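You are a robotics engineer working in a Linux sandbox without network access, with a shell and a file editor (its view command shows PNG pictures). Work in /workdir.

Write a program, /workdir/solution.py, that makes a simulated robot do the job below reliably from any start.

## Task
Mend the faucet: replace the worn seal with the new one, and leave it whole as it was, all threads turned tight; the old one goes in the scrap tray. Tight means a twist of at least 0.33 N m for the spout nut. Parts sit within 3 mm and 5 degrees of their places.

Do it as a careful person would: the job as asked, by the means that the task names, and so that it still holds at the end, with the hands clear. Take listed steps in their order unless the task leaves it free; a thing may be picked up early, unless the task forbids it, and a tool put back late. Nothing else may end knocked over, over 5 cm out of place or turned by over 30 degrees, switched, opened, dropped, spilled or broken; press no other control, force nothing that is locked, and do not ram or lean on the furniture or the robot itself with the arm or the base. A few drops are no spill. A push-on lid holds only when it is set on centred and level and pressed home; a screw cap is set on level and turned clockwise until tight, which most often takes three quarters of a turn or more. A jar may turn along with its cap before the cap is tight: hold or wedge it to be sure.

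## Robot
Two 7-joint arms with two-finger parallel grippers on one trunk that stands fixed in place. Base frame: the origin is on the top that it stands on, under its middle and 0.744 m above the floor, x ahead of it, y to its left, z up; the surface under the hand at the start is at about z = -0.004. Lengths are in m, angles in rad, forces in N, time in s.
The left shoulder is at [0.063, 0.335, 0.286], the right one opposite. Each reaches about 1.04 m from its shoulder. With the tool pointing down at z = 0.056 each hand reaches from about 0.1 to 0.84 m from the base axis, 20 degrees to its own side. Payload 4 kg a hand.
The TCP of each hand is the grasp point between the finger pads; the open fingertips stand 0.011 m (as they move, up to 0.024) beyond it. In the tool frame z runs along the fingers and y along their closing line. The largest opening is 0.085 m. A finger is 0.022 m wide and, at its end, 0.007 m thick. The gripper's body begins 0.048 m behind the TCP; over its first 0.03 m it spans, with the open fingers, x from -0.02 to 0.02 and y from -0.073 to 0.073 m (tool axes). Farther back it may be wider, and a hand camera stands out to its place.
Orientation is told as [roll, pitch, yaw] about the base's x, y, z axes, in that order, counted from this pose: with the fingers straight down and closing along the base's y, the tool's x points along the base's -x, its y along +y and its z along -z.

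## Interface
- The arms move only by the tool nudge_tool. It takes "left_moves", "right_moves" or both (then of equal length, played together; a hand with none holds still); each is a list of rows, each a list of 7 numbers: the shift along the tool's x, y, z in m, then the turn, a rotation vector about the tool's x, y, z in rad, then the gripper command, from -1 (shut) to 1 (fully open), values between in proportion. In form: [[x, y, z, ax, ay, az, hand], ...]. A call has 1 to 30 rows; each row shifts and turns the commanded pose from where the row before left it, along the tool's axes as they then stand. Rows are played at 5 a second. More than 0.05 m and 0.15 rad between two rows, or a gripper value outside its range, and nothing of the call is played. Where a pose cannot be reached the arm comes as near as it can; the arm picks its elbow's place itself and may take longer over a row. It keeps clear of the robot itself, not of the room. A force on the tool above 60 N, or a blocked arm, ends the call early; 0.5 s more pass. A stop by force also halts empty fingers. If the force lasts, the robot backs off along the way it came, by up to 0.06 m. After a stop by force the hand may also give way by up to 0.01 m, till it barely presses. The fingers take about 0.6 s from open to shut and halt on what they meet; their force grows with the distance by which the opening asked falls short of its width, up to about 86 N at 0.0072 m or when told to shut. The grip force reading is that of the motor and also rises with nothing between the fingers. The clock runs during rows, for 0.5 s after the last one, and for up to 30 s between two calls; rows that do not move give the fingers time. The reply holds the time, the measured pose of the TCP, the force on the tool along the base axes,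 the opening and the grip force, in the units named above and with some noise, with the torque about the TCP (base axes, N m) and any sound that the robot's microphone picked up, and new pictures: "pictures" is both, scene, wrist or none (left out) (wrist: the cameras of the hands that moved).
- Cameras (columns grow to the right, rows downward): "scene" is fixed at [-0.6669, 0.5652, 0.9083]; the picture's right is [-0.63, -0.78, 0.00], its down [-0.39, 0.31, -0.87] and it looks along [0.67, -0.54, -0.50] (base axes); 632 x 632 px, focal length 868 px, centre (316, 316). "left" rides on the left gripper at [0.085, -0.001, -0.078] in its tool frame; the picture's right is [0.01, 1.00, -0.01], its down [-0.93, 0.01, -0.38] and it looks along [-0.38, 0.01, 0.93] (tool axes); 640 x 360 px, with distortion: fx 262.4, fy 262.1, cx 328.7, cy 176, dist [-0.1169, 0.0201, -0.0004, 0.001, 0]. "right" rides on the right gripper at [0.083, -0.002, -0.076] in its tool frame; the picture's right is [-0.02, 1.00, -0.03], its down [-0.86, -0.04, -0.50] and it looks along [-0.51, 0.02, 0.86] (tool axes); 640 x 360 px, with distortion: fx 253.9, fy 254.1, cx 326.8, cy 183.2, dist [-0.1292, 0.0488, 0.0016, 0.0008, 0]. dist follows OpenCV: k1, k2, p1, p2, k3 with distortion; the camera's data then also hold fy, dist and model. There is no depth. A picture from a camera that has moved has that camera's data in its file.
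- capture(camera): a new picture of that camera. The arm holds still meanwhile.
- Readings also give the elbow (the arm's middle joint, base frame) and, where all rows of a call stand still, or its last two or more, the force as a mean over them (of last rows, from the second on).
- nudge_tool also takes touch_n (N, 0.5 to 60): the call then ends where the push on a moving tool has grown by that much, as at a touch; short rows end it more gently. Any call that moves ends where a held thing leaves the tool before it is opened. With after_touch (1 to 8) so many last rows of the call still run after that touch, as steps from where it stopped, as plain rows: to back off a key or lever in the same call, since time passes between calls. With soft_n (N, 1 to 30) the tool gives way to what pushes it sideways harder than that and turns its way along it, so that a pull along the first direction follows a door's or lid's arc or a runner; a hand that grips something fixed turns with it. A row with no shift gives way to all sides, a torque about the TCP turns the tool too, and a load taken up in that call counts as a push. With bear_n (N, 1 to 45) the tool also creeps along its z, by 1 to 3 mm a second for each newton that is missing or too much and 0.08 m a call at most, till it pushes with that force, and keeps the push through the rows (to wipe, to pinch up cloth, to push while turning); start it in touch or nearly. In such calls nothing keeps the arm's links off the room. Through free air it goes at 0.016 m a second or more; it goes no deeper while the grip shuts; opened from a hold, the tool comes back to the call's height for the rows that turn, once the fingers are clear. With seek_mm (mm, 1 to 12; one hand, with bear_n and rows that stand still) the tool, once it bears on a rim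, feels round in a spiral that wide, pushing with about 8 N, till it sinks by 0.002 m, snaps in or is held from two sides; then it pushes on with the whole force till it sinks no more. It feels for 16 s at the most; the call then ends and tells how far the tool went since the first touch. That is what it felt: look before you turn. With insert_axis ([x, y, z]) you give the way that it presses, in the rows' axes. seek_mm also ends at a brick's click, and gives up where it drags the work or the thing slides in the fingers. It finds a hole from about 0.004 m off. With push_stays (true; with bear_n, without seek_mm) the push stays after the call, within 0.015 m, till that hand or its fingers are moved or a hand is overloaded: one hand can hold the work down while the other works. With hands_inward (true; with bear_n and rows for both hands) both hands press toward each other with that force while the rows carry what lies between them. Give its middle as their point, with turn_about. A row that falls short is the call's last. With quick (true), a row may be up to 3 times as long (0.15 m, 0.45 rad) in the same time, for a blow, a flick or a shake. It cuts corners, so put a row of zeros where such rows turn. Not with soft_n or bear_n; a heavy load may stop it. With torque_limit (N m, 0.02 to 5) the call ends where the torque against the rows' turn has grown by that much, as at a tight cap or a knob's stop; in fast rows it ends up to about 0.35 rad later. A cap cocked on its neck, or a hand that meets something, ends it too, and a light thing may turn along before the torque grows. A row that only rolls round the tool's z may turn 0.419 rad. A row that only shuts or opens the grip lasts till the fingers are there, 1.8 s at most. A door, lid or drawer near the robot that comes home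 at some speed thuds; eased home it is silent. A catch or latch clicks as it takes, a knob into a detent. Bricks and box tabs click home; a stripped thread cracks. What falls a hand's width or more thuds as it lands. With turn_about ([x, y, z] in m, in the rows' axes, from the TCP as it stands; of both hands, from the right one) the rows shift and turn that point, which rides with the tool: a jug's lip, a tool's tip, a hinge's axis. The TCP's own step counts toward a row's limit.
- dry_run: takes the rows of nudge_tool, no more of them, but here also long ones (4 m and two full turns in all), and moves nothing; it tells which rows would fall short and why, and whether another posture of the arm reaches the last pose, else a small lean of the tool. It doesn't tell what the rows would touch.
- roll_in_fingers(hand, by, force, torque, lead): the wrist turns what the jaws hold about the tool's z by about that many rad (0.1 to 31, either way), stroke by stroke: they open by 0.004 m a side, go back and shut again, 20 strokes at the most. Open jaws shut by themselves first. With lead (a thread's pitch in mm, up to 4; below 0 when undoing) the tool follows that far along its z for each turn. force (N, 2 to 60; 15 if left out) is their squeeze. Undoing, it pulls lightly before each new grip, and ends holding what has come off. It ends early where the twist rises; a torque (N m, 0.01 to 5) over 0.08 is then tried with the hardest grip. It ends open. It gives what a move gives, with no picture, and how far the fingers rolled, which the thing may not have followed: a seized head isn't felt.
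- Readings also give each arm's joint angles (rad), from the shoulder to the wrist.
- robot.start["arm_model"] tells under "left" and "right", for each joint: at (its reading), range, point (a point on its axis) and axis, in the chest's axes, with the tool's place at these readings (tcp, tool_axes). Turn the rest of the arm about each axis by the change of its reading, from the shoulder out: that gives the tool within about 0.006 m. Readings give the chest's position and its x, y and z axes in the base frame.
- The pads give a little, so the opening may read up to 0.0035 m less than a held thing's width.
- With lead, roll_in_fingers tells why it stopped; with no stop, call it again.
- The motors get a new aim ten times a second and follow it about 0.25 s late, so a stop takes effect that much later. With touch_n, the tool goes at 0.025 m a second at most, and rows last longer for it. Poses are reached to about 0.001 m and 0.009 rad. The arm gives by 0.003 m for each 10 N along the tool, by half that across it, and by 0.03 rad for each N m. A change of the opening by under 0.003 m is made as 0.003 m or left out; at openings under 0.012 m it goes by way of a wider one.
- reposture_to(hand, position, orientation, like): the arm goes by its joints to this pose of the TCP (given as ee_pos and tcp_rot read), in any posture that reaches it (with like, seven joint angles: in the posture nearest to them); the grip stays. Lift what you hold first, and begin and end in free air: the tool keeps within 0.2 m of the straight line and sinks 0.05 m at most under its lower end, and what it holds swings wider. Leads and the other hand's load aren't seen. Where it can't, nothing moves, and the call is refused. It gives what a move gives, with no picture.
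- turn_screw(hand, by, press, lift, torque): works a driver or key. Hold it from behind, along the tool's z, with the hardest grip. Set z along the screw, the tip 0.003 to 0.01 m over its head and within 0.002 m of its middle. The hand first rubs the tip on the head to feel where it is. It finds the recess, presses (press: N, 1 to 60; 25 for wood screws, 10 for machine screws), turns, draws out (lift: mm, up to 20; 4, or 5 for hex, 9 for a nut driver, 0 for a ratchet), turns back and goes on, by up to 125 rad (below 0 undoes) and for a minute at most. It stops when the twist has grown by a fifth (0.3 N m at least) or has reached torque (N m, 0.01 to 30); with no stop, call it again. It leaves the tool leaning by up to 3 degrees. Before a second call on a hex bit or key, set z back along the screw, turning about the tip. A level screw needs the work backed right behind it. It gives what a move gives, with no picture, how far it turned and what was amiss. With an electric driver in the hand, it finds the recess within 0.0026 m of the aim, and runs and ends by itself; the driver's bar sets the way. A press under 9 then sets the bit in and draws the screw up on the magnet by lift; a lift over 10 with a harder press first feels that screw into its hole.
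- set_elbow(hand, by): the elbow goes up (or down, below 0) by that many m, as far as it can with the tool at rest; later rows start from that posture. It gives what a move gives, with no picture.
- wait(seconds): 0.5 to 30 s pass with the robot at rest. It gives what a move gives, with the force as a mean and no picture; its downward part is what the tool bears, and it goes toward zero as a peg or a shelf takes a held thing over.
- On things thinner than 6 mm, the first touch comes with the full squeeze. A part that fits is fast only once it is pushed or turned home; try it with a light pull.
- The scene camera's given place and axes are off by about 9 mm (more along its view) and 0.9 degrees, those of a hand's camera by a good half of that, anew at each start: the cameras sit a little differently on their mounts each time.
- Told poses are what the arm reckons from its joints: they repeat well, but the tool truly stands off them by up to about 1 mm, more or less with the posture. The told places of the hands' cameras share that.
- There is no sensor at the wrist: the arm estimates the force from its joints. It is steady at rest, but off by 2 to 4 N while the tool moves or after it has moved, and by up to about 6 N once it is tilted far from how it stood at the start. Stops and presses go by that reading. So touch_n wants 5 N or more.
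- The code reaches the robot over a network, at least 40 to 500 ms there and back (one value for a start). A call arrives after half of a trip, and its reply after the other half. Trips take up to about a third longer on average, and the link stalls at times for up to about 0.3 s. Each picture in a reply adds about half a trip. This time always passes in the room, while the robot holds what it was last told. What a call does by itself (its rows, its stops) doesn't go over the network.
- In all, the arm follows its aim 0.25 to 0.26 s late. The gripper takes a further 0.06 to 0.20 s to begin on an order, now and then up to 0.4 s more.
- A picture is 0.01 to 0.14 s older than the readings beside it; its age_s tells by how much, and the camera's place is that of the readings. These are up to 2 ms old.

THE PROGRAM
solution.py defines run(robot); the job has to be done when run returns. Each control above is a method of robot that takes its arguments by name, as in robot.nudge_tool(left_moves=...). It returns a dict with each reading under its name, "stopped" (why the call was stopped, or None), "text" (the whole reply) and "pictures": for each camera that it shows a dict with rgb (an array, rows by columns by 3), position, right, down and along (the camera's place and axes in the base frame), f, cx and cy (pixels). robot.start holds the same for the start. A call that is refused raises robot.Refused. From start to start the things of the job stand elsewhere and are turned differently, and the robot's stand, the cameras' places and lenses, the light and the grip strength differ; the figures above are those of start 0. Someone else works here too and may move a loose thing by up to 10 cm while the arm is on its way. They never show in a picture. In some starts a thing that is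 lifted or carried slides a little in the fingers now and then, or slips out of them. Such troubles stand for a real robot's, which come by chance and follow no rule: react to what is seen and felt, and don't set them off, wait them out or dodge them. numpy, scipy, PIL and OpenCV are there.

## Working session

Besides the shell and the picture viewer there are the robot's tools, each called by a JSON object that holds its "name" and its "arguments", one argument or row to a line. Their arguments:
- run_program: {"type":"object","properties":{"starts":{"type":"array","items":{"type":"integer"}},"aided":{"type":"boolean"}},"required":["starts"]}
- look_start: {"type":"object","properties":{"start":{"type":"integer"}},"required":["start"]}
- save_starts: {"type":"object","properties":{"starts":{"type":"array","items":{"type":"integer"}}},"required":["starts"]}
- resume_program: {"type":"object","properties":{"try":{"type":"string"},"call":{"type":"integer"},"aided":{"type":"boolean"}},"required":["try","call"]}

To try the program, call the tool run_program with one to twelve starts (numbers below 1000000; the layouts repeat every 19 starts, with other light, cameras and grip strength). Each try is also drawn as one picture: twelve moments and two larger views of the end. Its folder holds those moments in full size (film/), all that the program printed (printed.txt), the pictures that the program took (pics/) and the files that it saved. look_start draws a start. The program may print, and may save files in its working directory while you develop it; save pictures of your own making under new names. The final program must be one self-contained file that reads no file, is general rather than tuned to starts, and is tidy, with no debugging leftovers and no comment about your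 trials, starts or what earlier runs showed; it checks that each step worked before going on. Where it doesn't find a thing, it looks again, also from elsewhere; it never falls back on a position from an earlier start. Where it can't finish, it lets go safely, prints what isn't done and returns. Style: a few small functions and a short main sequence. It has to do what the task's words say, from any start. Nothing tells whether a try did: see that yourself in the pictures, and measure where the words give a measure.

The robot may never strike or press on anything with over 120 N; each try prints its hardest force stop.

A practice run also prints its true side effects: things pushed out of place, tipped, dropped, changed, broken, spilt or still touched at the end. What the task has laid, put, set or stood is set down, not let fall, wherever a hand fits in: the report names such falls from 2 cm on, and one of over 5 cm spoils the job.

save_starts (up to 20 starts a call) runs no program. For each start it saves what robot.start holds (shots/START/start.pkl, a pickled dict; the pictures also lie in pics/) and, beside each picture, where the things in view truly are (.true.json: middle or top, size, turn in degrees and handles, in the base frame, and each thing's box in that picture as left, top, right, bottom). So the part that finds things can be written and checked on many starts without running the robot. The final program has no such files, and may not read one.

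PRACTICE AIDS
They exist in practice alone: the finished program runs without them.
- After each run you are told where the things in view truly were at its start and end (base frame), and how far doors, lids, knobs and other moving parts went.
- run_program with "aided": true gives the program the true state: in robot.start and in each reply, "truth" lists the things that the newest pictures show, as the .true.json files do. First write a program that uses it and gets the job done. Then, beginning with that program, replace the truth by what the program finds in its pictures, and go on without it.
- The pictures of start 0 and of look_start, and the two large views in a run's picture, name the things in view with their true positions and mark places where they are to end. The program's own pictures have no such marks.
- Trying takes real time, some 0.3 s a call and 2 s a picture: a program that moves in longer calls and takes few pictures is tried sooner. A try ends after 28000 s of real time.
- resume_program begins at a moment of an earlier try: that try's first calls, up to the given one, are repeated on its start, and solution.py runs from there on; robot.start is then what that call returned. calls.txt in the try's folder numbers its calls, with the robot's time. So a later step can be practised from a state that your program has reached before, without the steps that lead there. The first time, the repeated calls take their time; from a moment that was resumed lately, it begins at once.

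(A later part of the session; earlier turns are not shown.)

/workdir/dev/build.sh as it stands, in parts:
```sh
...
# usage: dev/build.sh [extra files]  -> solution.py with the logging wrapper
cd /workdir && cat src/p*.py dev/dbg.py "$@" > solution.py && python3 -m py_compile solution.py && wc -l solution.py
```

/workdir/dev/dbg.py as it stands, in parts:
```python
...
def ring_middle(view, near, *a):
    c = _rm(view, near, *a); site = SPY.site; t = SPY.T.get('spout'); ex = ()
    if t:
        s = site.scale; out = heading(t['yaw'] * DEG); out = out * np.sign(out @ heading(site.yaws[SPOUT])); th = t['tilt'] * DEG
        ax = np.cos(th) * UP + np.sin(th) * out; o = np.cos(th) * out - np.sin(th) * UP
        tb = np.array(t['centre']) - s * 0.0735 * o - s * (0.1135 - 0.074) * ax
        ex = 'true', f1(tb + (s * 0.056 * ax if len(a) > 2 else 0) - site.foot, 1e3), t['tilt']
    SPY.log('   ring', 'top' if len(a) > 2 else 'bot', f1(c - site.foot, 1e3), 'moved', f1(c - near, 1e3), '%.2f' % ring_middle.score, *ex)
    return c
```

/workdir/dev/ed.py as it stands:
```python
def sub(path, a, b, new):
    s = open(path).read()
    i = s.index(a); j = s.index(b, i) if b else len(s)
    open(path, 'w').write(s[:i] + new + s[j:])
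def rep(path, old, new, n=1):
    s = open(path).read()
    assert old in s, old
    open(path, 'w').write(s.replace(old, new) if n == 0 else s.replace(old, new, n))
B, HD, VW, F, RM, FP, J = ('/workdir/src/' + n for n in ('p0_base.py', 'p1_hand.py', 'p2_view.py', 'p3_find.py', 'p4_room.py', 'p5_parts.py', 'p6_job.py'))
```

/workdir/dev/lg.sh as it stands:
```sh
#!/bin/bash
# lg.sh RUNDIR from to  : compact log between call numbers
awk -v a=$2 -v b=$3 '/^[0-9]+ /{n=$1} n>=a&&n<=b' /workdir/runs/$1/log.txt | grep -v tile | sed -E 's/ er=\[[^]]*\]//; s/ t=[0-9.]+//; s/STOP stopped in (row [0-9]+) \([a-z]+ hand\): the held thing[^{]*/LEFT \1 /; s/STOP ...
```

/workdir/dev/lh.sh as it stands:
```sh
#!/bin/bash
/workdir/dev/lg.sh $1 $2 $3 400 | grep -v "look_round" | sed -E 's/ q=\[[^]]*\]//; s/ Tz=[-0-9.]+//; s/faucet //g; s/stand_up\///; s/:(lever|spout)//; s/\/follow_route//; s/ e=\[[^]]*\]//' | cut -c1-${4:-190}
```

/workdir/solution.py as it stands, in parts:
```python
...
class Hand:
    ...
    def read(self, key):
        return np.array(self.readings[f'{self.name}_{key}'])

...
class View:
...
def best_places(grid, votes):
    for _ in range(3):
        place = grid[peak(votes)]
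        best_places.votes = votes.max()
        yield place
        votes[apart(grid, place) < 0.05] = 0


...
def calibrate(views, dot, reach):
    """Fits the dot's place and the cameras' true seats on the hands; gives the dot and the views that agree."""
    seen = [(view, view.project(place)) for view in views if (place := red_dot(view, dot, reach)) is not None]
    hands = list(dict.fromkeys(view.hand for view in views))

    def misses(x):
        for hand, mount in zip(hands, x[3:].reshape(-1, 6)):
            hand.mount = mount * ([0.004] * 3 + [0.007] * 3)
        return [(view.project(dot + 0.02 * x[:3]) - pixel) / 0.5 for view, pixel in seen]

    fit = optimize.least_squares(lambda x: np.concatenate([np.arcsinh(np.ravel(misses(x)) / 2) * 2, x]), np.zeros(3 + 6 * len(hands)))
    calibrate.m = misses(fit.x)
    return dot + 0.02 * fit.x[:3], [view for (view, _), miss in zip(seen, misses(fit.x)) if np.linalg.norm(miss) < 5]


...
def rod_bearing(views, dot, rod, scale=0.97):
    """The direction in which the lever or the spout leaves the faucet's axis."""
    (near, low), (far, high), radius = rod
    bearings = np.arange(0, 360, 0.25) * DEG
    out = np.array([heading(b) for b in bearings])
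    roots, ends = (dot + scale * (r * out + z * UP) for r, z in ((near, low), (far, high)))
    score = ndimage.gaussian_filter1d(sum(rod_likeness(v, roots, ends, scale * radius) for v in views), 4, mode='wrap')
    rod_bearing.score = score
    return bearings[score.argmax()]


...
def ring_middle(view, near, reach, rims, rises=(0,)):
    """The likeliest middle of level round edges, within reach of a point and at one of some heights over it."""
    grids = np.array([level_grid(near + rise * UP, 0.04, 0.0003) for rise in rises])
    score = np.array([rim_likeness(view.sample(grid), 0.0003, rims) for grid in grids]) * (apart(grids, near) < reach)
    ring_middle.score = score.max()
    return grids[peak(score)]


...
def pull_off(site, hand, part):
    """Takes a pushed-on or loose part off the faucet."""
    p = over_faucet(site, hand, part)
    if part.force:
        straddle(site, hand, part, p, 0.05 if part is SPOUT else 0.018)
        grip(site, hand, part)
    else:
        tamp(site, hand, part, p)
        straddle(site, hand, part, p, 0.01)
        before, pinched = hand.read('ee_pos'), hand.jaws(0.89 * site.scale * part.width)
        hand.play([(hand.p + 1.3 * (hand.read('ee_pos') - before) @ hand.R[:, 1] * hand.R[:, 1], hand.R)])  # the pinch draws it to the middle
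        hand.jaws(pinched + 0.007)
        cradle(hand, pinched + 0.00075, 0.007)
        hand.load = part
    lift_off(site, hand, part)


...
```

{"name": "run_program", "arguments": {
  "starts": [210,213,227,228,229,230,231,232,233,234,235,236],
  "aided": true
}}

```text
start 210: the program ran to its end; ended at 1304 s after 511 calls; force stops 0; side effects: none; picture: runs/043_start210/film.png
truly, at the start (base frame, m): new seal middle [0.441, 0.056, 0.001], turned -137.0 degrees; spout middle [0.374, 0.148, 0.102], turned 33.0 degrees; slip ring middle [0.316, 0.11, 0.124], turned -131.0 degrees; spout nut middle [0.315, 0.11, 0.136], turned -57.0 degrees; trim dome middle [0.315, 0.11, 0.151], turned -132.0 degrees; faucet lever middle [0.339, 0.088, 0.181], turned -132.0 degrees; worn seal middle [0.315, 0.11, 0.062], turned -132.0 degrees; scrap tray top [0.241, -0.111, 0.0], turned -146.0 degrees; leaflet middle [0.49, -0.11, 0.135], turned -131.0 degrees; scrap tray middle [0.241, -0.111, 0.009], turned -146.0 degrees
truly, at the end (base frame, m): new seal middle [0.315, 0.11, 0.062], turned -125.0 degrees; spout middle [0.373, 0.148, 0.104], turned 33.0 degrees; slip ring middle [0.315, 0.109, 0.124], turned -133.0 degrees; spout nut middle [0.315, 0.11, 0.135], turned 167.0 degrees; trim dome middle [0.315, 0.11, 0.151], turned -141.0 degrees; faucet lever middle [0.339, 0.088, 0.181], turned -132.0 degrees; worn seal middle [0.24, -0.116, 0.005], turned 129.0 degrees; scrap tray top [0.241, -0.111, 0.0], turned -146.0 degrees
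[207] astray worn seal: the worn seal is not in the fingers
[226] astray worn seal: the worn seal is not in the fingers
t=1303.4 lever 0/0d dome 0 nut 1 ring 1 spout 2/0d seal 0

start 213: the program ran to its end; ended at 1109 s after 445 calls; force stops 0; side effects: none; picture: runs/043_start213/film.png
truly, at the start (base frame, m): spout middle [0.294, -0.101, 0.097], turned 66.0 degrees; slip ring middle [0.266, -0.163, 0.117], turned -99.0 degrees; spout nut middle [0.266, -0.163, 0.128], turned -99.0 degrees; trim dome middle [0.266, -0.163, 0.144], turned -99.0 degrees; faucet lever middle [0.297, -0.168, 0.174], turned -99.0 degrees; worn seal middle [0.266, -0.163, 0.057], turned -99.0 degrees; scrap tray top [0.264, -0.306, -0.004], turned 88.0 degrees; can of iced tea middle [0.452, 0.103, 0.047], turned -59.0 degrees; leaflet middle [0.521, -0.244, 0.118], turned -105.0 degrees; scrap tray middle [0.264, -0.306, 0.004], turned 88.0 degrees; jar of oregano middle [0.579, 0.088, 0.04], turned 76.0 degrees
truly, at the end (base frame, m): new seal middle [0.266, -0.163, 0.057], turned -166.0 degrees; spout middle [0.293, -0.101, 0.097], turned 65.0 degrees; slip ring middle [0.265, -0.164, 0.117], turned -97.0 degrees; spout nut middle [0.266, -0.163, 0.128], turned 65.0 degrees; trim dome middle [0.266, -0.163, 0.144], turned -95.0 degrees; faucet lever middle [0.297, -0.168, 0.174], turned -99.0 degrees; worn seal middle [0.266, -0.306, 0.0], turned 129.0 degrees; scrap tray top [0.264, -0.306, -0.004], turned 88.0 degrees
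t=1109.2 lever 0/0d dome 0 nut 0 ring 1 spout 1/-1d seal 0

start 227: the program ran to its end; ended at 1275 s after 479 calls; force stops 0; side effects: none; picture: runs/043_start227/film.png
truly, at the start (base frame, m): new seal middle [0.187, 0.139, -0.003], turned -95.0 degrees; spout middle [0.309, 0.07, 0.097], turned 60.0 degrees; slip ring middle [0.275, 0.01, 0.119], turned -105.0 degrees; spout nut middle [0.275, 0.01, 0.13], turned -142.0 degrees; trim dome middle [0.275, 0.01, 0.145], turned -105.0 degrees; faucet lever middle [0.305, 0.002, 0.175], turned -105.0 degrees; worn seal middle [0.275, 0.009, 0.057], turned -105.0 degrees; scrap tray top [0.226, -0.131, -0.004], turned 74.0 degrees; leaflet middle [0.447, -0.148, 0.118], turned -102.0 degrees; scrap tray middle [0.226, -0.131, 0.005], turned 74.0 degrees; cream cleanser middle [0.218, -0.436, 0.1], turned -128.0 degrees
truly, at the end (base frame, m): new seal middle [0.274, 0.009, 0.057], turned -165.0 degrees; spout middle [0.309, 0.07, 0.098], turned 60.0 degrees; slip ring middle [0.274, 0.009, 0.118], turned -100.0 degrees; spout nut middle [0.275, 0.01, 0.129], turned -144.0 degrees; trim dome middle [0.275, 0.01, 0.145], turned 15.0 degrees; faucet lever middle [0.305, 0.001, 0.175], turned -106.0 degrees; worn seal middle [0.227, -0.129, 0.001], turned 60.0 degrees; scrap tray top [0.226, -0.131, -0.004], turned 74.0 degrees; cream cleanser middle [0.218, -0.436, 0.1], turned -128.0 degrees; can of peach halves middle [0.397, -0.493, 0.047], turned -63.0 degrees
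[83] astray trim dome: stopped in row 22 (left hand): the held thing left the tool;
t=1274.8 lever 1/-1d dome 0 nut 1 ring 2 spout 1/0d seal 1

start 228: the program ran to its end; ended at 1149 s after 424 calls; force stops 0; side effects: none; picture: runs/043_start228/film.png
truly, at the start (base frame, m): new seal middle [0.112, -0.19, 0.001], turned 76.0 degrees; spout middle [0.378, 0.083, 0.109], turned 85.0 degrees; slip ring middle [0.371, 0.01, 0.13], turned -80.0 degrees; spout nut middle [0.371, 0.01, 0.142], turned -80.0 degrees; trim dome middle [0.371, 0.01, 0.159], turned -80.0 degrees; faucet lever middle [0.404, 0.015, 0.191], turned -80.0 degrees; worn seal middle [0.371, 0.01, 0.065], turned -80.0 degrees; scrap tray top [0.465, -0.177, -0.001], turned -86.0 degrees; leaflet middle [0.67, -0.024, 0.135], turned -77.0 degrees; scrap tray middle [0.465, -0.177, 0.008], turned -86.0 degrees; book winter cooking middle [0.632, -0.457, 0.096], turned -100.0 degrees; yellow triangle tile middle [0.256, 0.309, 0.002], turned 90.0 degrees
truly, at the end (base frame, m): new seal middle [0.371, 0.009, 0.065], turned 158.0 degrees; spout middle [0.376, 0.083, 0.109], turned 85.0 degrees; slip ring middle [0.37, 0.009, 0.13], turned -78.0 degrees; spout nut middle [0.371, 0.01, 0.142], turned 152.0 degrees; trim dome middle [0.371, 0.01, 0.159], turned -74.0 degrees; faucet lever middle [0.404, 0.016, 0.191], turned -80.0 degrees; worn seal middle [0.463, -0.175, 0.004], turned 115.0 degrees; scrap tray top [0.465, -0.177, -0.001], turned -86.0 degrees; book winter cooking middle [0.632, -0.457, 0.096], turned -100.0 degrees; white diamond tile middle [0.368, 0.465, 0.002], turned -70.0 degrees
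t=1149.0 lever 1/0d dome 0 nut 0 ring 1 spout 2/0d seal 1

start 229: the program ran to its end; ended at 1062 s after 460 calls; force stops 0; side effects: none; picture: runs/043_start229/film.png
truly, at the start (base frame, m): new seal middle [0.441, 0.056, 0.001], turned -137.0 degrees; spout middle [0.374, 0.148, 0.102], turned 33.0 degrees; slip ring middle [0.316, 0.11, 0.124], turned -132.0 degrees; spout nut middle [0.315, 0.11, 0.136], turned -57.0 degrees; trim dome middle [0.315, 0.11, 0.151], turned -132.0 degrees; faucet lever middle [0.339, 0.088, 0.181], turned -132.0 degrees; worn seal middle [0.315, 0.11, 0.062], turned -132.0 degrees; scrap tray top [0.241, -0.111, 0.0], turned -146.0 degrees; leaflet middle [0.49, -0.11, 0.135], turned -131.0 degrees; scrap tray middle [0.241, -0.111, 0.009], turned -146.0 degrees
truly, at the end (base frame, m): new seal middle [0.315, 0.11, 0.062], turned -156.0 degrees; spout middle [0.373, 0.148, 0.104], turned 33.0 degrees; slip ring middle [0.315, 0.11, 0.124], turned -139.0 degrees; spout nut middle [0.315, 0.11, 0.135], turned 155.0 degrees; trim dome middle [0.315, 0.11, 0.151], turned -132.0 degrees; faucet lever middle [0.339, 0.088, 0.181], turned -132.0 degrees; worn seal middle [0.238, -0.114, 0.005], turned 124.0 degrees; scrap tray top [0.241, -0.111, 0.0], turned -146.0 degrees
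t=1062.0 lever 0/0d dome 0 nut 1 ring 1 spout 2/0d seal 0

start 230: the program ran to its end; ended at 1024 s after 423 calls; force stops 0; side effects: none; picture: runs/043_start230/film.png
truly, at the start (base frame, m): new seal middle [0.514, -0.367, 0.0], turned 151.0 degrees; spout middle [0.325, 0.054, 0.107], turned 70.0 degrees; slip ring middle [0.3, -0.014, 0.127], turned -95.0 degrees; spout nut middle [0.3, -0.014, 0.139], turned -95.0 degrees; trim dome middle [0.3, -0.014, 0.156], turned -95.0 degrees; faucet lever middle [0.333, -0.017, 0.187], turned -95.0 degrees; worn seal middle [0.3, -0.014, 0.064], turned -95.0 degrees; scrap tray top [0.129, -0.191, 0.0], turned -86.0 degrees; leaflet middle [0.52, -0.089, 0.13], turned -93.0 degrees
truly, at the end (base frame, m): new seal middle [0.3, -0.014, 0.064], turned 74.0 degrees; spout middle [0.326, 0.053, 0.107], turned 69.0 degrees; slip ring middle [0.3, -0.014, 0.127], turned -94.0 degrees; spout nut middle [0.3, -0.014, 0.139], turned 174.0 degrees; trim dome middle [0.3, -0.014, 0.156], turned -95.0 degrees; faucet lever middle [0.333, -0.016, 0.187], turned -95.0 degrees; worn seal middle [0.127, -0.195, 0.005], turned 148.0 degrees; scrap tray top [0.129, -0.191, 0.0], turned -86.0 degrees
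t=1024.4 lever 1/0d dome 0 nut 0 ring 0 spout 1/-1d seal 0

start 231: the program ran to its end; ended at 1080 s after 430 calls; force stops 0; side effects: none; picture: runs/043_start231/film.png
truly, at the start (base frame, m): new seal middle [0.174, -0.251, -0.002], turned 78.0 degrees; spout middle [0.379, 0.225, 0.103], turned 61.0 degrees; slip ring middle [0.344, 0.163, 0.123], turned -104.0 degrees; spout nut middle [0.344, 0.163, 0.134], turned -104.0 degrees; trim dome middle [0.344, 0.163, 0.151], turned -104.0 degrees; faucet lever middle [0.376, 0.155, 0.182], turned -104.0 degrees; worn seal middle [0.344, 0.163, 0.06], turned -104.0 degrees; scrap tray top [0.32, -0.035, -0.003], turned -11.0 degrees; leaflet middle [0.555, 0.008, 0.13], turned -96.0 degrees
truly, at the end (base frame, m): new seal middle [0.345, 0.164, 0.06], turned -117.0 degrees; spout middle [0.379, 0.225, 0.102], turned 60.0 degrees; slip ring middle [0.343, 0.163, 0.123], turned 5.0 degrees; spout nut middle [0.344, 0.163, 0.134], turned -17.0 degrees; trim dome middle [0.344, 0.163, 0.151], turned -104.0 degrees; faucet lever middle [0.376, 0.155, 0.182], turned -104.0 degrees; worn seal middle [0.32, -0.038, 0.002], turned 134.0 degrees; scrap tray top [0.32, -0.035, -0.003], turned -11.0 degrees
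t=1079.9 lever 0/0d dome 0 nut 0 ring 1 spout 1/-1d seal 1

start 232: the program ran to its end; ended at 1251 s after 523 calls; force stops 0; side effects: none; picture: runs/043_start232/film.png
truly, at the start (base frame, m): new seal middle [0.005, -0.085, -0.003], turned 62.0 degrees; spout middle [0.294, -0.101, 0.097], turned 66.0 degrees; slip ring middle [0.266, -0.163, 0.117], turned -99.0 degrees; spout nut middle [0.266, -0.163, 0.128], turned -99.0 degrees; trim dome middle [0.266, -0.163, 0.144], turned -99.0 degrees; faucet lever middle [0.297, -0.168, 0.174], turned -99.0 degrees; worn seal middle [0.266, -0.163, 0.057], turned -99.0 degrees; scrap tray top [0.264, -0.306, -0.004], turned 88.0 degrees; leaflet middle [0.521, -0.244, 0.118], turned -105.0 degrees; jar of oregano middle [0.579, 0.088, 0.04], turned 76.0 degrees; scrap tray middle [0.264, -0.306, 0.004], turned 88.0 degrees
truly, at the end (base frame, m): new seal middle [0.265, -0.164, 0.057], turned -109.0 degrees; spout middle [0.294, -0.101, 0.097], turned 65.0 degrees; slip ring middle [0.265, -0.164, 0.117], turned -98.0 degrees; spout nut middle [0.266, -0.163, 0.128], turned 67.0 degrees; trim dome middle [0.266, -0.163, 0.144], turned -103.0 degrees; faucet lever middle [0.296, -0.169, 0.174], turned -100.0 degrees; worn seal middle [0.263, -0.306, 0.0], turned 81.0 degrees; scrap tray top [0.264, -0.306, -0.004], turned 88.0 degrees
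[255] astray worn seal: stopped in row 16 (right hand): the held thing left the tool
t=1251.2 lever 1/-1d dome 0 nut 0 ring 1 spout 0/-1d seal 1

start 233: the program ran to its end; ended at 1080 s after 446 calls; force stops 0; side effects: none; picture: runs/043_start233/film.png
truly, at the start (base frame, m): new seal middle [0.063, -0.13, -0.004], turned -92.0 degrees; spout middle [0.325, 0.176, 0.098], turned 85.0 degrees; slip ring middle [0.319, 0.107, 0.12], turned -79.0 degrees; spout nut middle [0.319, 0.106, 0.132], turned 52.0 degrees; trim dome middle [0.319, 0.106, 0.147], turned -80.0 degrees; faucet lever middle [0.35, 0.112, 0.177], turned -80.0 degrees; worn seal middle [0.319, 0.105, 0.058], turned -79.0 degrees; scrap tray top [0.356, -0.032, -0.005], turned 12.0 degrees; can of iced tea middle [0.29, -0.221, 0.047], turned -24.0 degrees; scrap tray middle [0.356, -0.032, 0.004], turned 12.0 degrees; leaflet middle [0.573, 0.051, 0.124], turned -79.0 degrees
truly, at the end (base frame, m): new seal middle [0.318, 0.106, 0.058], turned 77.0 degrees; spout middle [0.324, 0.176, 0.099], turned 85.0 degrees; slip ring middle [0.318, 0.105, 0.119], turned -80.0 degrees; spout nut middle [0.319, 0.106, 0.13], turned 17.0 degrees; trim dome middle [0.319, 0.106, 0.147], turned -80.0 degrees; faucet lever middle [0.35, 0.111, 0.177], turned -81.0 degrees; worn seal middle [0.354, -0.031, 0.0], turned 23.0 degrees; scrap tray top [0.356, -0.032, -0.005], turned 12.0 degrees; box of waffle mix middle [0.469, 0.441, 0.087], turned -123.0 degrees
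t=1079.4 lever 1/-1d dome 0 nut 2 ring 2 spout 1/0d seal 1

start 234: the program ran to its end; ended at 1065 s after 487 calls; force stops 0; side effects: none; picture: runs/043_start234/film.png
truly, at the start (base frame, m): new seal middle [0.2, -0.573, -0.003], turned -34.0 degrees; spout middle [0.323, -0.047, 0.104], turned 67.0 degrees; slip ring middle [0.294, -0.115, 0.128], turned -98.0 degrees; spout nut middle [0.294, -0.115, 0.14], turned -43.0 degrees; trim dome middle [0.294, -0.115, 0.156], turned -98.0 degrees; faucet lever middle [0.327, -0.12, 0.188], turned -98.0 degrees; worn seal middle [0.294, -0.115, 0.062], turned -98.0 degrees; leaflet middle [0.526, -0.219, 0.129], turned -90.0 degrees; cream cleanser middle [0.311, -0.308, 0.1], turned -154.0 degrees; jar of oregano middle [0.26, -0.422, 0.041], turned 47.0 degrees; scrap tray middle [0.156, -0.144, 0.005], turned -105.0 degrees
truly, at the end (base frame, m): new seal middle [0.293, -0.116, 0.062], turned -110.0 degrees; spout middle [0.322, -0.048, 0.106], turned 67.0 degrees; slip ring middle [0.293, -0.116, 0.127], turned -91.0 degrees; spout nut middle [0.294, -0.115, 0.138], turned -14.0 degrees; trim dome middle [0.294, -0.115, 0.156], turned -99.0 degrees; faucet lever middle [0.327, -0.119, 0.188], turned -96.0 degrees; worn seal middle [0.155, -0.144, 0.001], turned 178.0 degrees; scrap tray top [0.156, -0.144, -0.004], turned -105.0 degrees; cream cleanser middle [0.311, -0.308, 0.1], turned -154.0 degrees; jar of oregano middle [0.26, -0.422, 0.041], turned 47.0 degrees
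[197] astray new seal: stopped in row 30 (right hand): the held thing left the tool
t=1065.0 lever 1/2d dome 0 nut 2 ring 2 spout 2/0d seal 1

start 235: the program ran to its end; ended at 1108 s after 480 calls; force stops 1, the hardest at 64 N; side effects: none; picture: runs/043_start235/film.png
truly, at the start (base frame, m): new seal middle [0.093, 0.008, 0.003], turned -12.0 degrees; spout middle [0.387, 0.062, 0.108], turned 60.0 degrees; slip ring middle [0.351, 0.0, 0.132], turned -104.0 degrees; spout nut middle [0.351, -0.001, 0.144], turned 15.0 degrees; trim dome middle [0.351, -0.001, 0.16], turned -105.0 degrees; faucet lever middle [0.383, -0.01, 0.191], turned -105.0 degrees; worn seal middle [0.351, -0.001, 0.067], turned -105.0 degrees; scrap tray top [0.184, -0.038, 0.003], turned 85.0 degrees; leaflet middle [0.552, -0.168, 0.137], turned -114.0 degrees; box of fig bars middle [0.627, 0.285, 0.094], turned -46.0 degrees; scrap tray middle [0.184, -0.038, 0.011], turned 85.0 degrees; yellow triangle tile middle [0.376, 0.357, 0.005], turned 104.0 degrees
truly, at the end (base frame, m): new seal middle [0.351, -0.001, 0.067], turned 55.0 degrees; spout middle [0.387, 0.061, 0.11], turned 59.0 degrees; slip ring middle [0.351, -0.002, 0.131], turned -107.0 degrees; spout nut middle [0.351, -0.001, 0.142], turned 151.0 degrees; trim dome middle [0.351, -0.001, 0.159], turned 133.0 degrees; faucet lever middle [0.383, -0.009, 0.191], turned -104.0 degrees; worn seal middle [0.179, -0.04, 0.007], turned -177.0 degrees; scrap tray top [0.184, -0.038, 0.003], turned 85.0 degrees
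[412] astray trim dome: the trim dome was not found
t=1108.0 lever 1/1d dome 1 nut 2 ring 2 spout 2/-1d seal 0

start 236: the program ran to its end; ended at 1195 s after 520 calls; force stops 0; side effects: none; picture: runs/043_start236/film.png
truly, at the start (base frame, m): new seal middle [0.284, -0.299, -0.003], turned -140.0 degrees; spout middle [0.343, 0.127, 0.103], turned 89.0 degrees; slip ring middle [0.341, 0.055, 0.125], turned -76.0 degrees; spout nut middle [0.341, 0.054, 0.136], turned 128.0 degrees; trim dome middle [0.341, 0.054, 0.153], turned -76.0 degrees; faucet lever middle [0.373, 0.062, 0.184], turned -76.0 degrees; worn seal middle [0.341, 0.055, 0.061], turned -76.0 degrees; scrap tray top [0.474, -0.117, -0.004], turned -82.0 degrees; scrap tray middle [0.474, -0.117, 0.005], turned -82.0 degrees
truly, at the end (base frame, m): new seal middle [0.342, 0.054, 0.061], turned 179.0 degrees; spout middle [0.343, 0.127, 0.103], turned 88.0 degrees; slip ring middle [0.341, 0.054, 0.124], turned -71.0 degrees; spout nut middle [0.341, 0.054, 0.135], turned 173.0 degrees; trim dome middle [0.341, 0.054, 0.153], turned -83.0 degrees; faucet lever middle [0.373, 0.063, 0.184], turned -75.0 degrees; worn seal middle [0.475, -0.119, 0.001], turned 163.0 degrees; scrap tray top [0.474, -0.117, -0.004], turned -82.0 degrees
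[142] astray spout nut: the spout nut is not in the fingers
[452] astray faucet lever: the lever sits askew
[485] astray faucet lever: the lever sits askew
t=1195.2 lever 1/1d dome 0 nut 1 ring 1 spout 0/-1d seal 1
```

```bash
cd /workdir && python3 dev/t27.py 043; dev/lh.sh 043_start210 189 208 170; grep -n "STOP" runs/043_start235/log.txt | grep -i "60 N\|above" | cut -c1-260
```

```text
210 off 0.1 pin dy-1.8 F -3 g/s 49.9 ff19 cr 1.0 ff 1.0 | y-0.7 g 1.0 ff 0.1 lag 24 | y-1.2 lag134
210 off 0.5 pin dy-1.7 F -2 g/s 49.7 ff19 cr 0.7 ff 1.7 | y-0.6 g 0.7 ff 0.9 lag  8 | y-1.1 lag134
210 off-0.4 pin dy-1.2 F -3 g/s 49.7 ff19 cr 0.7 ff 1.1 | y 0.1 g 0.7 ff 0.3 lag -0 | y-0.6 lag  2
213 off 0.1 pin dy-0.2 F  0 g/s 50.7 ff19 cr 0.6 ff 0.7 | y 0.1 g 0.6 ff 1.3 lag -0 | y 0.5 lag -0
227 off-0.9 pin dy 0.8 F  3 g/s 50.0 ff20 cr 0.7 ff 0.6 | y-0.1 g 0.7 ff 0.1 lag  0 | y 0.8 lag  1
228 off-1.0 pin dy 0.5 F  4 g/s 50.6 ff16 cr 0.8 ff 0.6 | y-0.4 g 0.8 ff 1.1 lag  0 | y-0.7 lag  0
229 off-0.2 pin dy 0.1 F  1 g/s 50.7 ff16 cr 1.0 ff 0.2 | y-0.4 g 1.0 ff 0.7 lag -0 | y 0.5 lag  0
230 off-0.1 pin dy 0.1 F  0 g/s 50.6 ff17 cr 0.7 ff 0.7 | y 0.4 g 0.7 ff 1.1 lag -2 | y-0.3 lag -2
231 off-0.4 pin dy-0.2 F -0 g/s 51.0 ff27 cr 0.7 ff 0.3 | y-0.3 g 0.7 ff 0.8 lag -0 | y-0.1 lag -1
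232 off-0.5 pin dy 0.3 F -0 g/s 50.4 ff20 cr 0.7 ff 0.9 | y 0.7 g 0.7 ff 1.6 lag  0 | y 0.4 lag -0
233 off 0.1 pin dy-1.1 F -3 g/s 50.6 ff17 cr 1.3 ff 1.2 | y 0.1 g 1.3 ff 0.6 lag -0 | y 0.1 lag -0
234 off 0.3 pin dy-0.0 F -0 g/s 51.4 ff25 cr 0.7 ff 1.0 | y 0.0 g 0.7 ff 1.0 lag  0 | y-0.2 lag  0
235 off 1.0 pin dy-0.4 F -2 g/s 51.1 ff28 cr 0.7 ff 0.5 | y-0.5 g 0.7 ff 1.2 lag -0 | y-1.1 lag  0
236 off-0.7 pin dy 0.2 F -0 g/s 50.1 ff20 cr 0.7 ff 0.2 | y 0.3 g 0.7 ff 0.8 lag -1 | y 0.4 lag -1

189 hold_aside/park/travel l p=[375.5 392.6 439.1] a=[-123 0 0] F=[3 -1 -2] g=17.5/0 ff=67.2 * spout [373 389 424] yaw -123 tilt 1 in l [-4.4 -0.2 15.1]
190 hold_aside/park/travel l p=[360.7 480.5 450.1] a=[-90 10 0] F=[2 -0 -2] g=17.5/0 ff=66.4 * spout [361 479 434] yaw -90 tilt 11 in l [-4.2 0.3 15.6]
 roomiest [309 108 80] [10 -39 0] margin 0.022 ease 0.46
191 pull_off/over_faucet/travel:worn r p=[246 12.2 385.8] a=[-48 -0 -0] F=[-1 -1 1] g=62.0/61.9 ff=0 * spout [361 478 434] yaw -90 tilt 11 in l [-4.9 0.2 15.3]
192 pull_off/over_faucet/travel:worn r p=[308.1 108.7 242.7] a=[10 -39 0] F=[0 -2 -1] g=62.0/61.9 ff=0.1
193 pull_off/tamp/jaws:worn r p=[309.2 109.4 242.9] a=[10 -39 0] F=[1 -3 -1] g=43.2/42.7 ff=0.1
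194 pull_off/tamp/sink:worn r p=[309.2 109.2 96.1] a=[10 -39 0] F=[1 -2 -1] g=43.2/42.7 ff=0
195 pull_off/tamp/sink:worn r p=[308.3 108.6 90.6] a=[10 -39 0] F=[0 -2 0] g=43.2/42.7 ff=0.1 TOUCH
196 pull_off/tamp/line:worn r p=[309.6 108.4 95.2] a=[10 -39 0] F=[1 -2 -1] g=43.2/42.7 ff=0
197 pull_off/straddle/jaws:worn r p=[309.4 108.4 95.5] a=[10 -39 0] F=[1 -2 -1] g=62.0/61.4 ff=0
198 pull_off/straddle/line:worn r p=[309.4 108.4 95.5] a=[10 -39 0] F=[1 -2 -1] g=62.0/61.4 ff=0
199 pull_off/straddle/sink:worn r p=[309.1 109 79.9] a=[10 -39 0] F=[2 -1 -0] g=62.0/61.4 ff=0.1
200 pull_off/jaws:worn r p=[309.6 107.3 79.7] a=[10 -39 -0] F=[2 -4 1] g=47.5/45.8 ff=18.9 * worn seal [315 110 62] yaw -128 tilt 0 in r [6.7 1.8 17.4]
201 pull_off:worn r p=[309.6 107.2 79.7] a=[10 -39 -0] F=[4 0 -0] g=47.5/45.8 ff=18.4
202 pull_off/jaws:worn r p=[309.5 106.2 80.2] a=[10 -39 -0] F=[1 -2 -1] g=54.5/54.5 ff=0.1 * worn seal [315 109 62] yaw -129 tilt 0 in r [6.9 1.8 17.8]
203 pull_off/cradle/jaws:worn r p=[309.3 106.5 80.2] a=[10 -39 -0] F=[1 -1 -2] g=48.5/48.2 ff=1 * worn seal [316 109 62] yaw -126 tilt 0 in r [6 1.3 18.6]
204 pull_off/lift_off/line:worn r p=[309.6 106.6 104.2] a=[10 -39 -0] F=[2 -3 -1] g=48.5/48.2 ff=0.1 * worn seal [315 110 62] yaw -126 tilt 0 in r [22 2.4 36.5]
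205 pull_off/lift_off/line:worn r p=[309.5 106.1 214.4] a=[10 -39 0] F=[2 -1 -2] g=48.5/48.2 ff=0
206 pull_off/lift_off/line:worn r p=[309.3 106.2 213.9] a=[10 -39 -0] F=[2 -1 -2] g=48.5/48.2 ff=0
207 pull_off/lift_off/grip/jaws:worn r p=[309.4 106.2 213.9] a=[10 -39 -0] F=[2 -1 -2] g=41.3/41.4 ff=0.1
 ASTRAY worn seal the worn seal is not in the fingers
208 recover/recover/let_go/jaws:worn r p=[309.4 106.2 213.9] a=[10 -39 -0] F=[2 -1 -2] g=69.3/69.4 ff=0.1
```

```bash
cd /workdir && dev/lh.sh 043_start236 132 156 170
```

```text
132 unscrew/comes_along:nut r p=[341.9 54.9 160.9] a=[12 0 -0] F=[7 0 -3] g=46.9/40.4 ff=72.3 * spout nut [341 55 144] yaw -98 tilt 0 in r [0.9 0.4 16.9]
133 unscrew/comes_along:nut r p=[341.8 54.9 161.0] a=[12 -0 -0] F=[6 -2 2] g=46.9/40.4 ff=71.2 * spout nut [341 55 144] yaw -97 tilt 0 in r [0.8 0.4 17.0]
134 unscrew/new_grip/jaws:nut r p=[341.8 54.9 160.7] a=[12 -0 -0] F=[2 -0 0] g=58.4/58.2 ff=0.1 * spout nut [341 54 144] yaw -96 tilt 0 in r [1 -0.7 16.7]
135 unscrew/new_grip:nut r p=[340.9 54.7 161.1] a=[96 -0 -0] F=[0 0 1] g=58.4/58.2 ff=0
136 unscrew/new_grip/grip/jaws:nut r p=[341.2 54.4 161.8] a=[96 0 -0] F=[-2 0 6] g=46.5/40.4 ff=71.2
137 unscrew/turn_nut:nut r p=[341.5 54.3 162.6] a=[12 0 -0] F=[0 1 1] g=46.5/40.4 ff=70.9 * spout nut [341 54 144] yaw 179 tilt 0 in r [0.6 -0.2 18.6]
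138 unscrew/comes_along:nut r p=[341.4 54.5 166.6] a=[12 0 -0] F=[0 1 -1] g=46.5/40.4 ff=70.7 * spout nut [341 54 149] yaw 179 tilt 0 in r [0.5 -0.3 17.6]
139 unscrew/lift_off/line:nut r p=[341.2 54.6 191.7] a=[12 0 -0] F=[-1 -0 1] g=46.5/40.4 ff=0 * spout nut [341 54 144] yaw 178 tilt 0 in r [0.3 -0.5 47.7]
140 unscrew/lift_off/line:nut r p=[341.2 54.6 193.0] a=[12 0 -0] F=[-1 -0 1] g=40.3/40.4 ff=0 LEFT row 1
141 unscrew/lift_off/line:nut r p=[340.7 55.3 218.0] a=[12 0 -0] F=[-0 -1 0] g=40.3/40.4 ff=0
142 unscrew/lift_off/grip/jaws:nut r p=[341.1 55.1 217.9] a=[12 0 -0] F=[-0 -1 0] g=40.3/40.4 ff=0.1
 ASTRAY spout nut the spout nut is not in the fingers
143 recover/recover/let_go/jaws:nut r p=[341.1 55.1 217.9] a=[12 0 -0] F=[-0 -1 0] g=65.1/65.2 ff=0
144 recover/recover/let_go/line:nut r p=[341.3 54.8 228.4] a=[12 0 -0] F=[1 0 2] g=65.1/65.2 ff=0
145 recover/recover/rise_clear/line:nut r p=[340.9 55.1 239.9] a=[12 0 -0] F=[-1 0 1] g=65.1/65.2 ff=0
146 unscrew/over_faucet/travel:nut r p=[341 54.9 370.3] a=[169 -0 -0] F=[1 -1 1] g=65.1/65.2 ff=0
147 unscrew/over_faucet/travel:nut r p=[341.6 54.9 246.8] a=[96 0 0] F=[1 -1 3] g=65.1/65.2 ff=0.1
148 unscrew/straddle/jaws:nut r p=[341.6 55 246.9] a=[96 0 0] F=[1 -1 3] g=59.2/59.2 ff=0.1
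149 unscrew/straddle/line:nut r p=[341.2 55 191.1] a=[96 0 0] F=[-1 2 1] g=59.2/59.2 ff=0.2
150 unscrew/straddle/sink:nut r p=[341 54.9 160.7] a=[96 0 0] F=[2 1 3] g=59.2/59.2 ff=0.1
151 unscrew/grip/jaws:nut r p=[341.3 54.9 161.1] a=[96 0 0] F=[2 0 3] g=47.3/40.4 ff=72.2
152 unscrew/turn_nut:nut r p=[341.7 54.9 163.3] a=[11 -0 -0] F=[2 -1 3] g=46.9/40.4 ff=62 * spout nut [341 54 144] yaw 180 tilt 0 in r [0.9 -0.7 19.3]
153 unscrew/comes_along:nut r p=[340.5 55.7 167.3] a=[12 -0 0] F=[2 1 -1] g=46.9/40.4 ff=61.2 * spout nut [340 55 148] yaw -179 tilt 0 in r [0.7 -0.6 19.3]
154 unscrew/lift_off/line:nut r p=[341 55.1 191.5] a=[12 0 0] F=[-1 -0 -0] g=46.9/40.4 ff=61.7 * spout nut [341 55 173] yaw -179 tilt 0 in r [0 -0.1 18.5]
155 unscrew/lift_off/line:nut r p=[341.1 54.5 218.3] a=[12 -0 0] F=[-2 1 -1] g=46.9/40.4 ff=61.5 * spout nut [341 54 199] yaw -180 tilt 0 in r [0.2 -0.5 19.3]
156 unscrew/lift_off/line:nut r p=[341 54.6 217.8] a=[12 0 0] F=[-2 1 -1] g=46.9/40.4 ff=61
```

```bash
cd /workdir && python3 - <<'E'
exec(open('dev/ed.py').read())
rep(J,"hand.p + 1.3 * (hand.read('ee_pos')","hand.p + 0.8 * (hand.read('ee_pos')")
rep(VW if 'best_places.votes' in open(VW).read() else F,"        best_places.votes = votes.max()\n","")
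rep(F,"    calibrate.m = misses(fit.x)\n","")
rep(F,"    rod_bearing.score = score\n","")
rep(FP,"    ring_middle.score = score.max()\n","")
rep('dev/dbg.py',"'%.2f' % ring_middle.score, ","")
E
cat > dev/final.sh <<'E'
#!/bin/bash
cd /workdir && cat src/p*.py > solution.py && python3 -m py_compile solution.py && wc -l solution.py && python3 - <<'P'
import ast,re,collections
s=open('/workdir/solution.py').read(); t=ast.parse(s)
names=[n.name for n in ast.walk(t) if isinstance(n,(ast.FunctionDef,ast.ClassDef))]+[x.id for n in t.body if isinstance(n,ast.Assign) for y in n.targets for x in ast.walk(y) if isinstance(x,ast.Name)]+[a.asname or a.name for n in t.body if isinstance(n,(ast.Import,ast.ImportFrom)) for a in n.names]
print('unused:',[n for n in names if len(re.findall(r'\b'+n+r'\b',s))<2])
for f in ast.walk(t):
    if isinstance(f,ast.FunctionDef):
        st={x.id for x in ast.walk(f) if isinstance(x,ast.Name) and isinstance(x.ctx,ast.Store)}|{a.arg for a in f.args.args}
        ld={x.id for x in ast.walk(f) if isinstance(x,ast.Name) and isinstance(x.ctx,ast.Load)}
        if u:=st-ld-{'_','self'}: print(f.name,u)
print('longest line',max(map(len,s.splitlines())))
P
E
chmod +x dev/final.sh; dev/final.sh; grep -n "force stop\|60 N\|STOP" runs/043_start235/log.txt | grep -v "grew\|grown\|touch" | cut -c1-300 | head
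```

```text
1378 solution.py
unused: []
longest line 149
67:56 t=153.7 feel_bench/<genexpr>/sink r p=[210.0 110.6 22.6] a=[30 -0 -0] e=[0.2 0.5 22.6] er=[-1 -3 -1] F=[0 -1 0] Tz=0.02 g=20.1/20.0 ff=0.0  STOP stopped in row 21 (right hand): the force on the tool changed by as much as was asked; the commanded pose now lies on the row's line, as far along as
68:57 t=155.1 feel_bench/<genexpr>/sink r p=[209.9 111.0 22.6] a=[30 0 -0] e=[0.1 0.9 22.6] er=[-2 -1 -1] F=[0 -1 1] Tz=-0.03 g=20.1/20.0 ff=0.1  STOP stopped in row 4 (right hand): the force on the tool changed by as much as was asked; the commanded pose now lies on the row's line, as far along as 
84:68 t=182.4 lay_aside/sink:lever r p=[218.5 392.8 29.7] a=[-40 27 0] e=[-0.6 0.2 7.8] er=[2 0 -1] F=[1 -2 0] Tz=-0.18 g=31.4/18.8 ff=76.8  STOP stopped in row 15 (right hand): the force on the tool changed by as much as was asked; the commanded pose now lies on the row's line, as far along as  
105:81 t=213.3 lay_aside/sink:dome r p=[359.8 -170.2 20.2] a=[-60 0 0] e=[-0.1 -0.1 5.2] er=[0 -0 0] F=[-0 -1 -1] Tz=-0.22 g=47.2/36.4 ff=68.6  STOP stopped in row 14 (right hand): the force on the tool changed by as much as was asked; the commanded pose now lies on the row's line, as far along as  
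129:96 t=257.9 lay_out/lay_aside/sink:seal r p=[170.3 218.5 23.0] a=[120 -18 -0] e=[-0.7 0.7 8.5] er=[5 -0 1] F=[-1 -0 0] Tz=-0.18 g=41.6/43.4 ff=4.8  STOP stopped in row 15 (right hand): the force on the tool changed by as much as was asked; the commanded pose now lies on the row's line, as far alo
200:148 t=382.7 lay_aside/sink:nut r p=[540.2 150.4 21.2] a=[150 -0 0] e=[0.3 0.4 5.4] er=[1 2 3] F=[-1 -1 -2] Tz=0.01 g=46.9/41.6 ff=43.3  STOP stopped in row 15 (right hand): the force on the tool changed by as much as was asked; the commanded pose now lies on the row's line, as far along as  
221:161 t=416.6 lay_aside/sink:ring r p=[380.1 -499.9 21.8] a=[160 0 0] e=[0.2 0.2 7.3] er=[-0 0 5] F=[-1 -1 -0] Tz=0.00 g=50.2/46.2 ff=36.1  STOP stopped in row 13 (right hand): the force on the tool changed by as much as was asked; the commanded pose now lies on the row's line, as far along as  
250:181 t=475.7 pull_off/tamp/sink:worn r p=[351.3 4.5 95.6] a=[-80 -39 -0] e=[0.9 -0.2 13.9] er=[1 2 -3] F=[-2 1 -1] Tz=0.03 g=43.9/44.3 ff=0.0  STOP stopped in row 5 (right hand): the force on the tool changed by as much as was asked; the commanded pose now lies on the row's line, as far along as 
310:221 t=568.3 slip_on/tamp/sink:seal r p=[349.5 5.4 95.9] a=[-80 -39 -0] e=[-0.3 0.3 14.2] er=[1 2 1] F=[-2 0 -1] Tz=0.31 g=43.9/44.3 ff=0.0  STOP stopped in row 4 (right hand): the force on the tool changed by as much as was asked; the commanded pose now lies on the row's line, as far along as t 
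340:236 t=606.0 fit_spout/sink:spout l p=[387.0 60.2 128.0] a=[60 -3 0] e=[-0.0 0.3 2.1] er=[3 -1 3] F=[-2 0 -2] Tz=-0.03 g=18.5/0.0 ff=76.9  STOP stopped in row 24 (left hand): the force on the tool changed by as much as was asked; the commanded pose now lies on the row's line, as far along as t 
```

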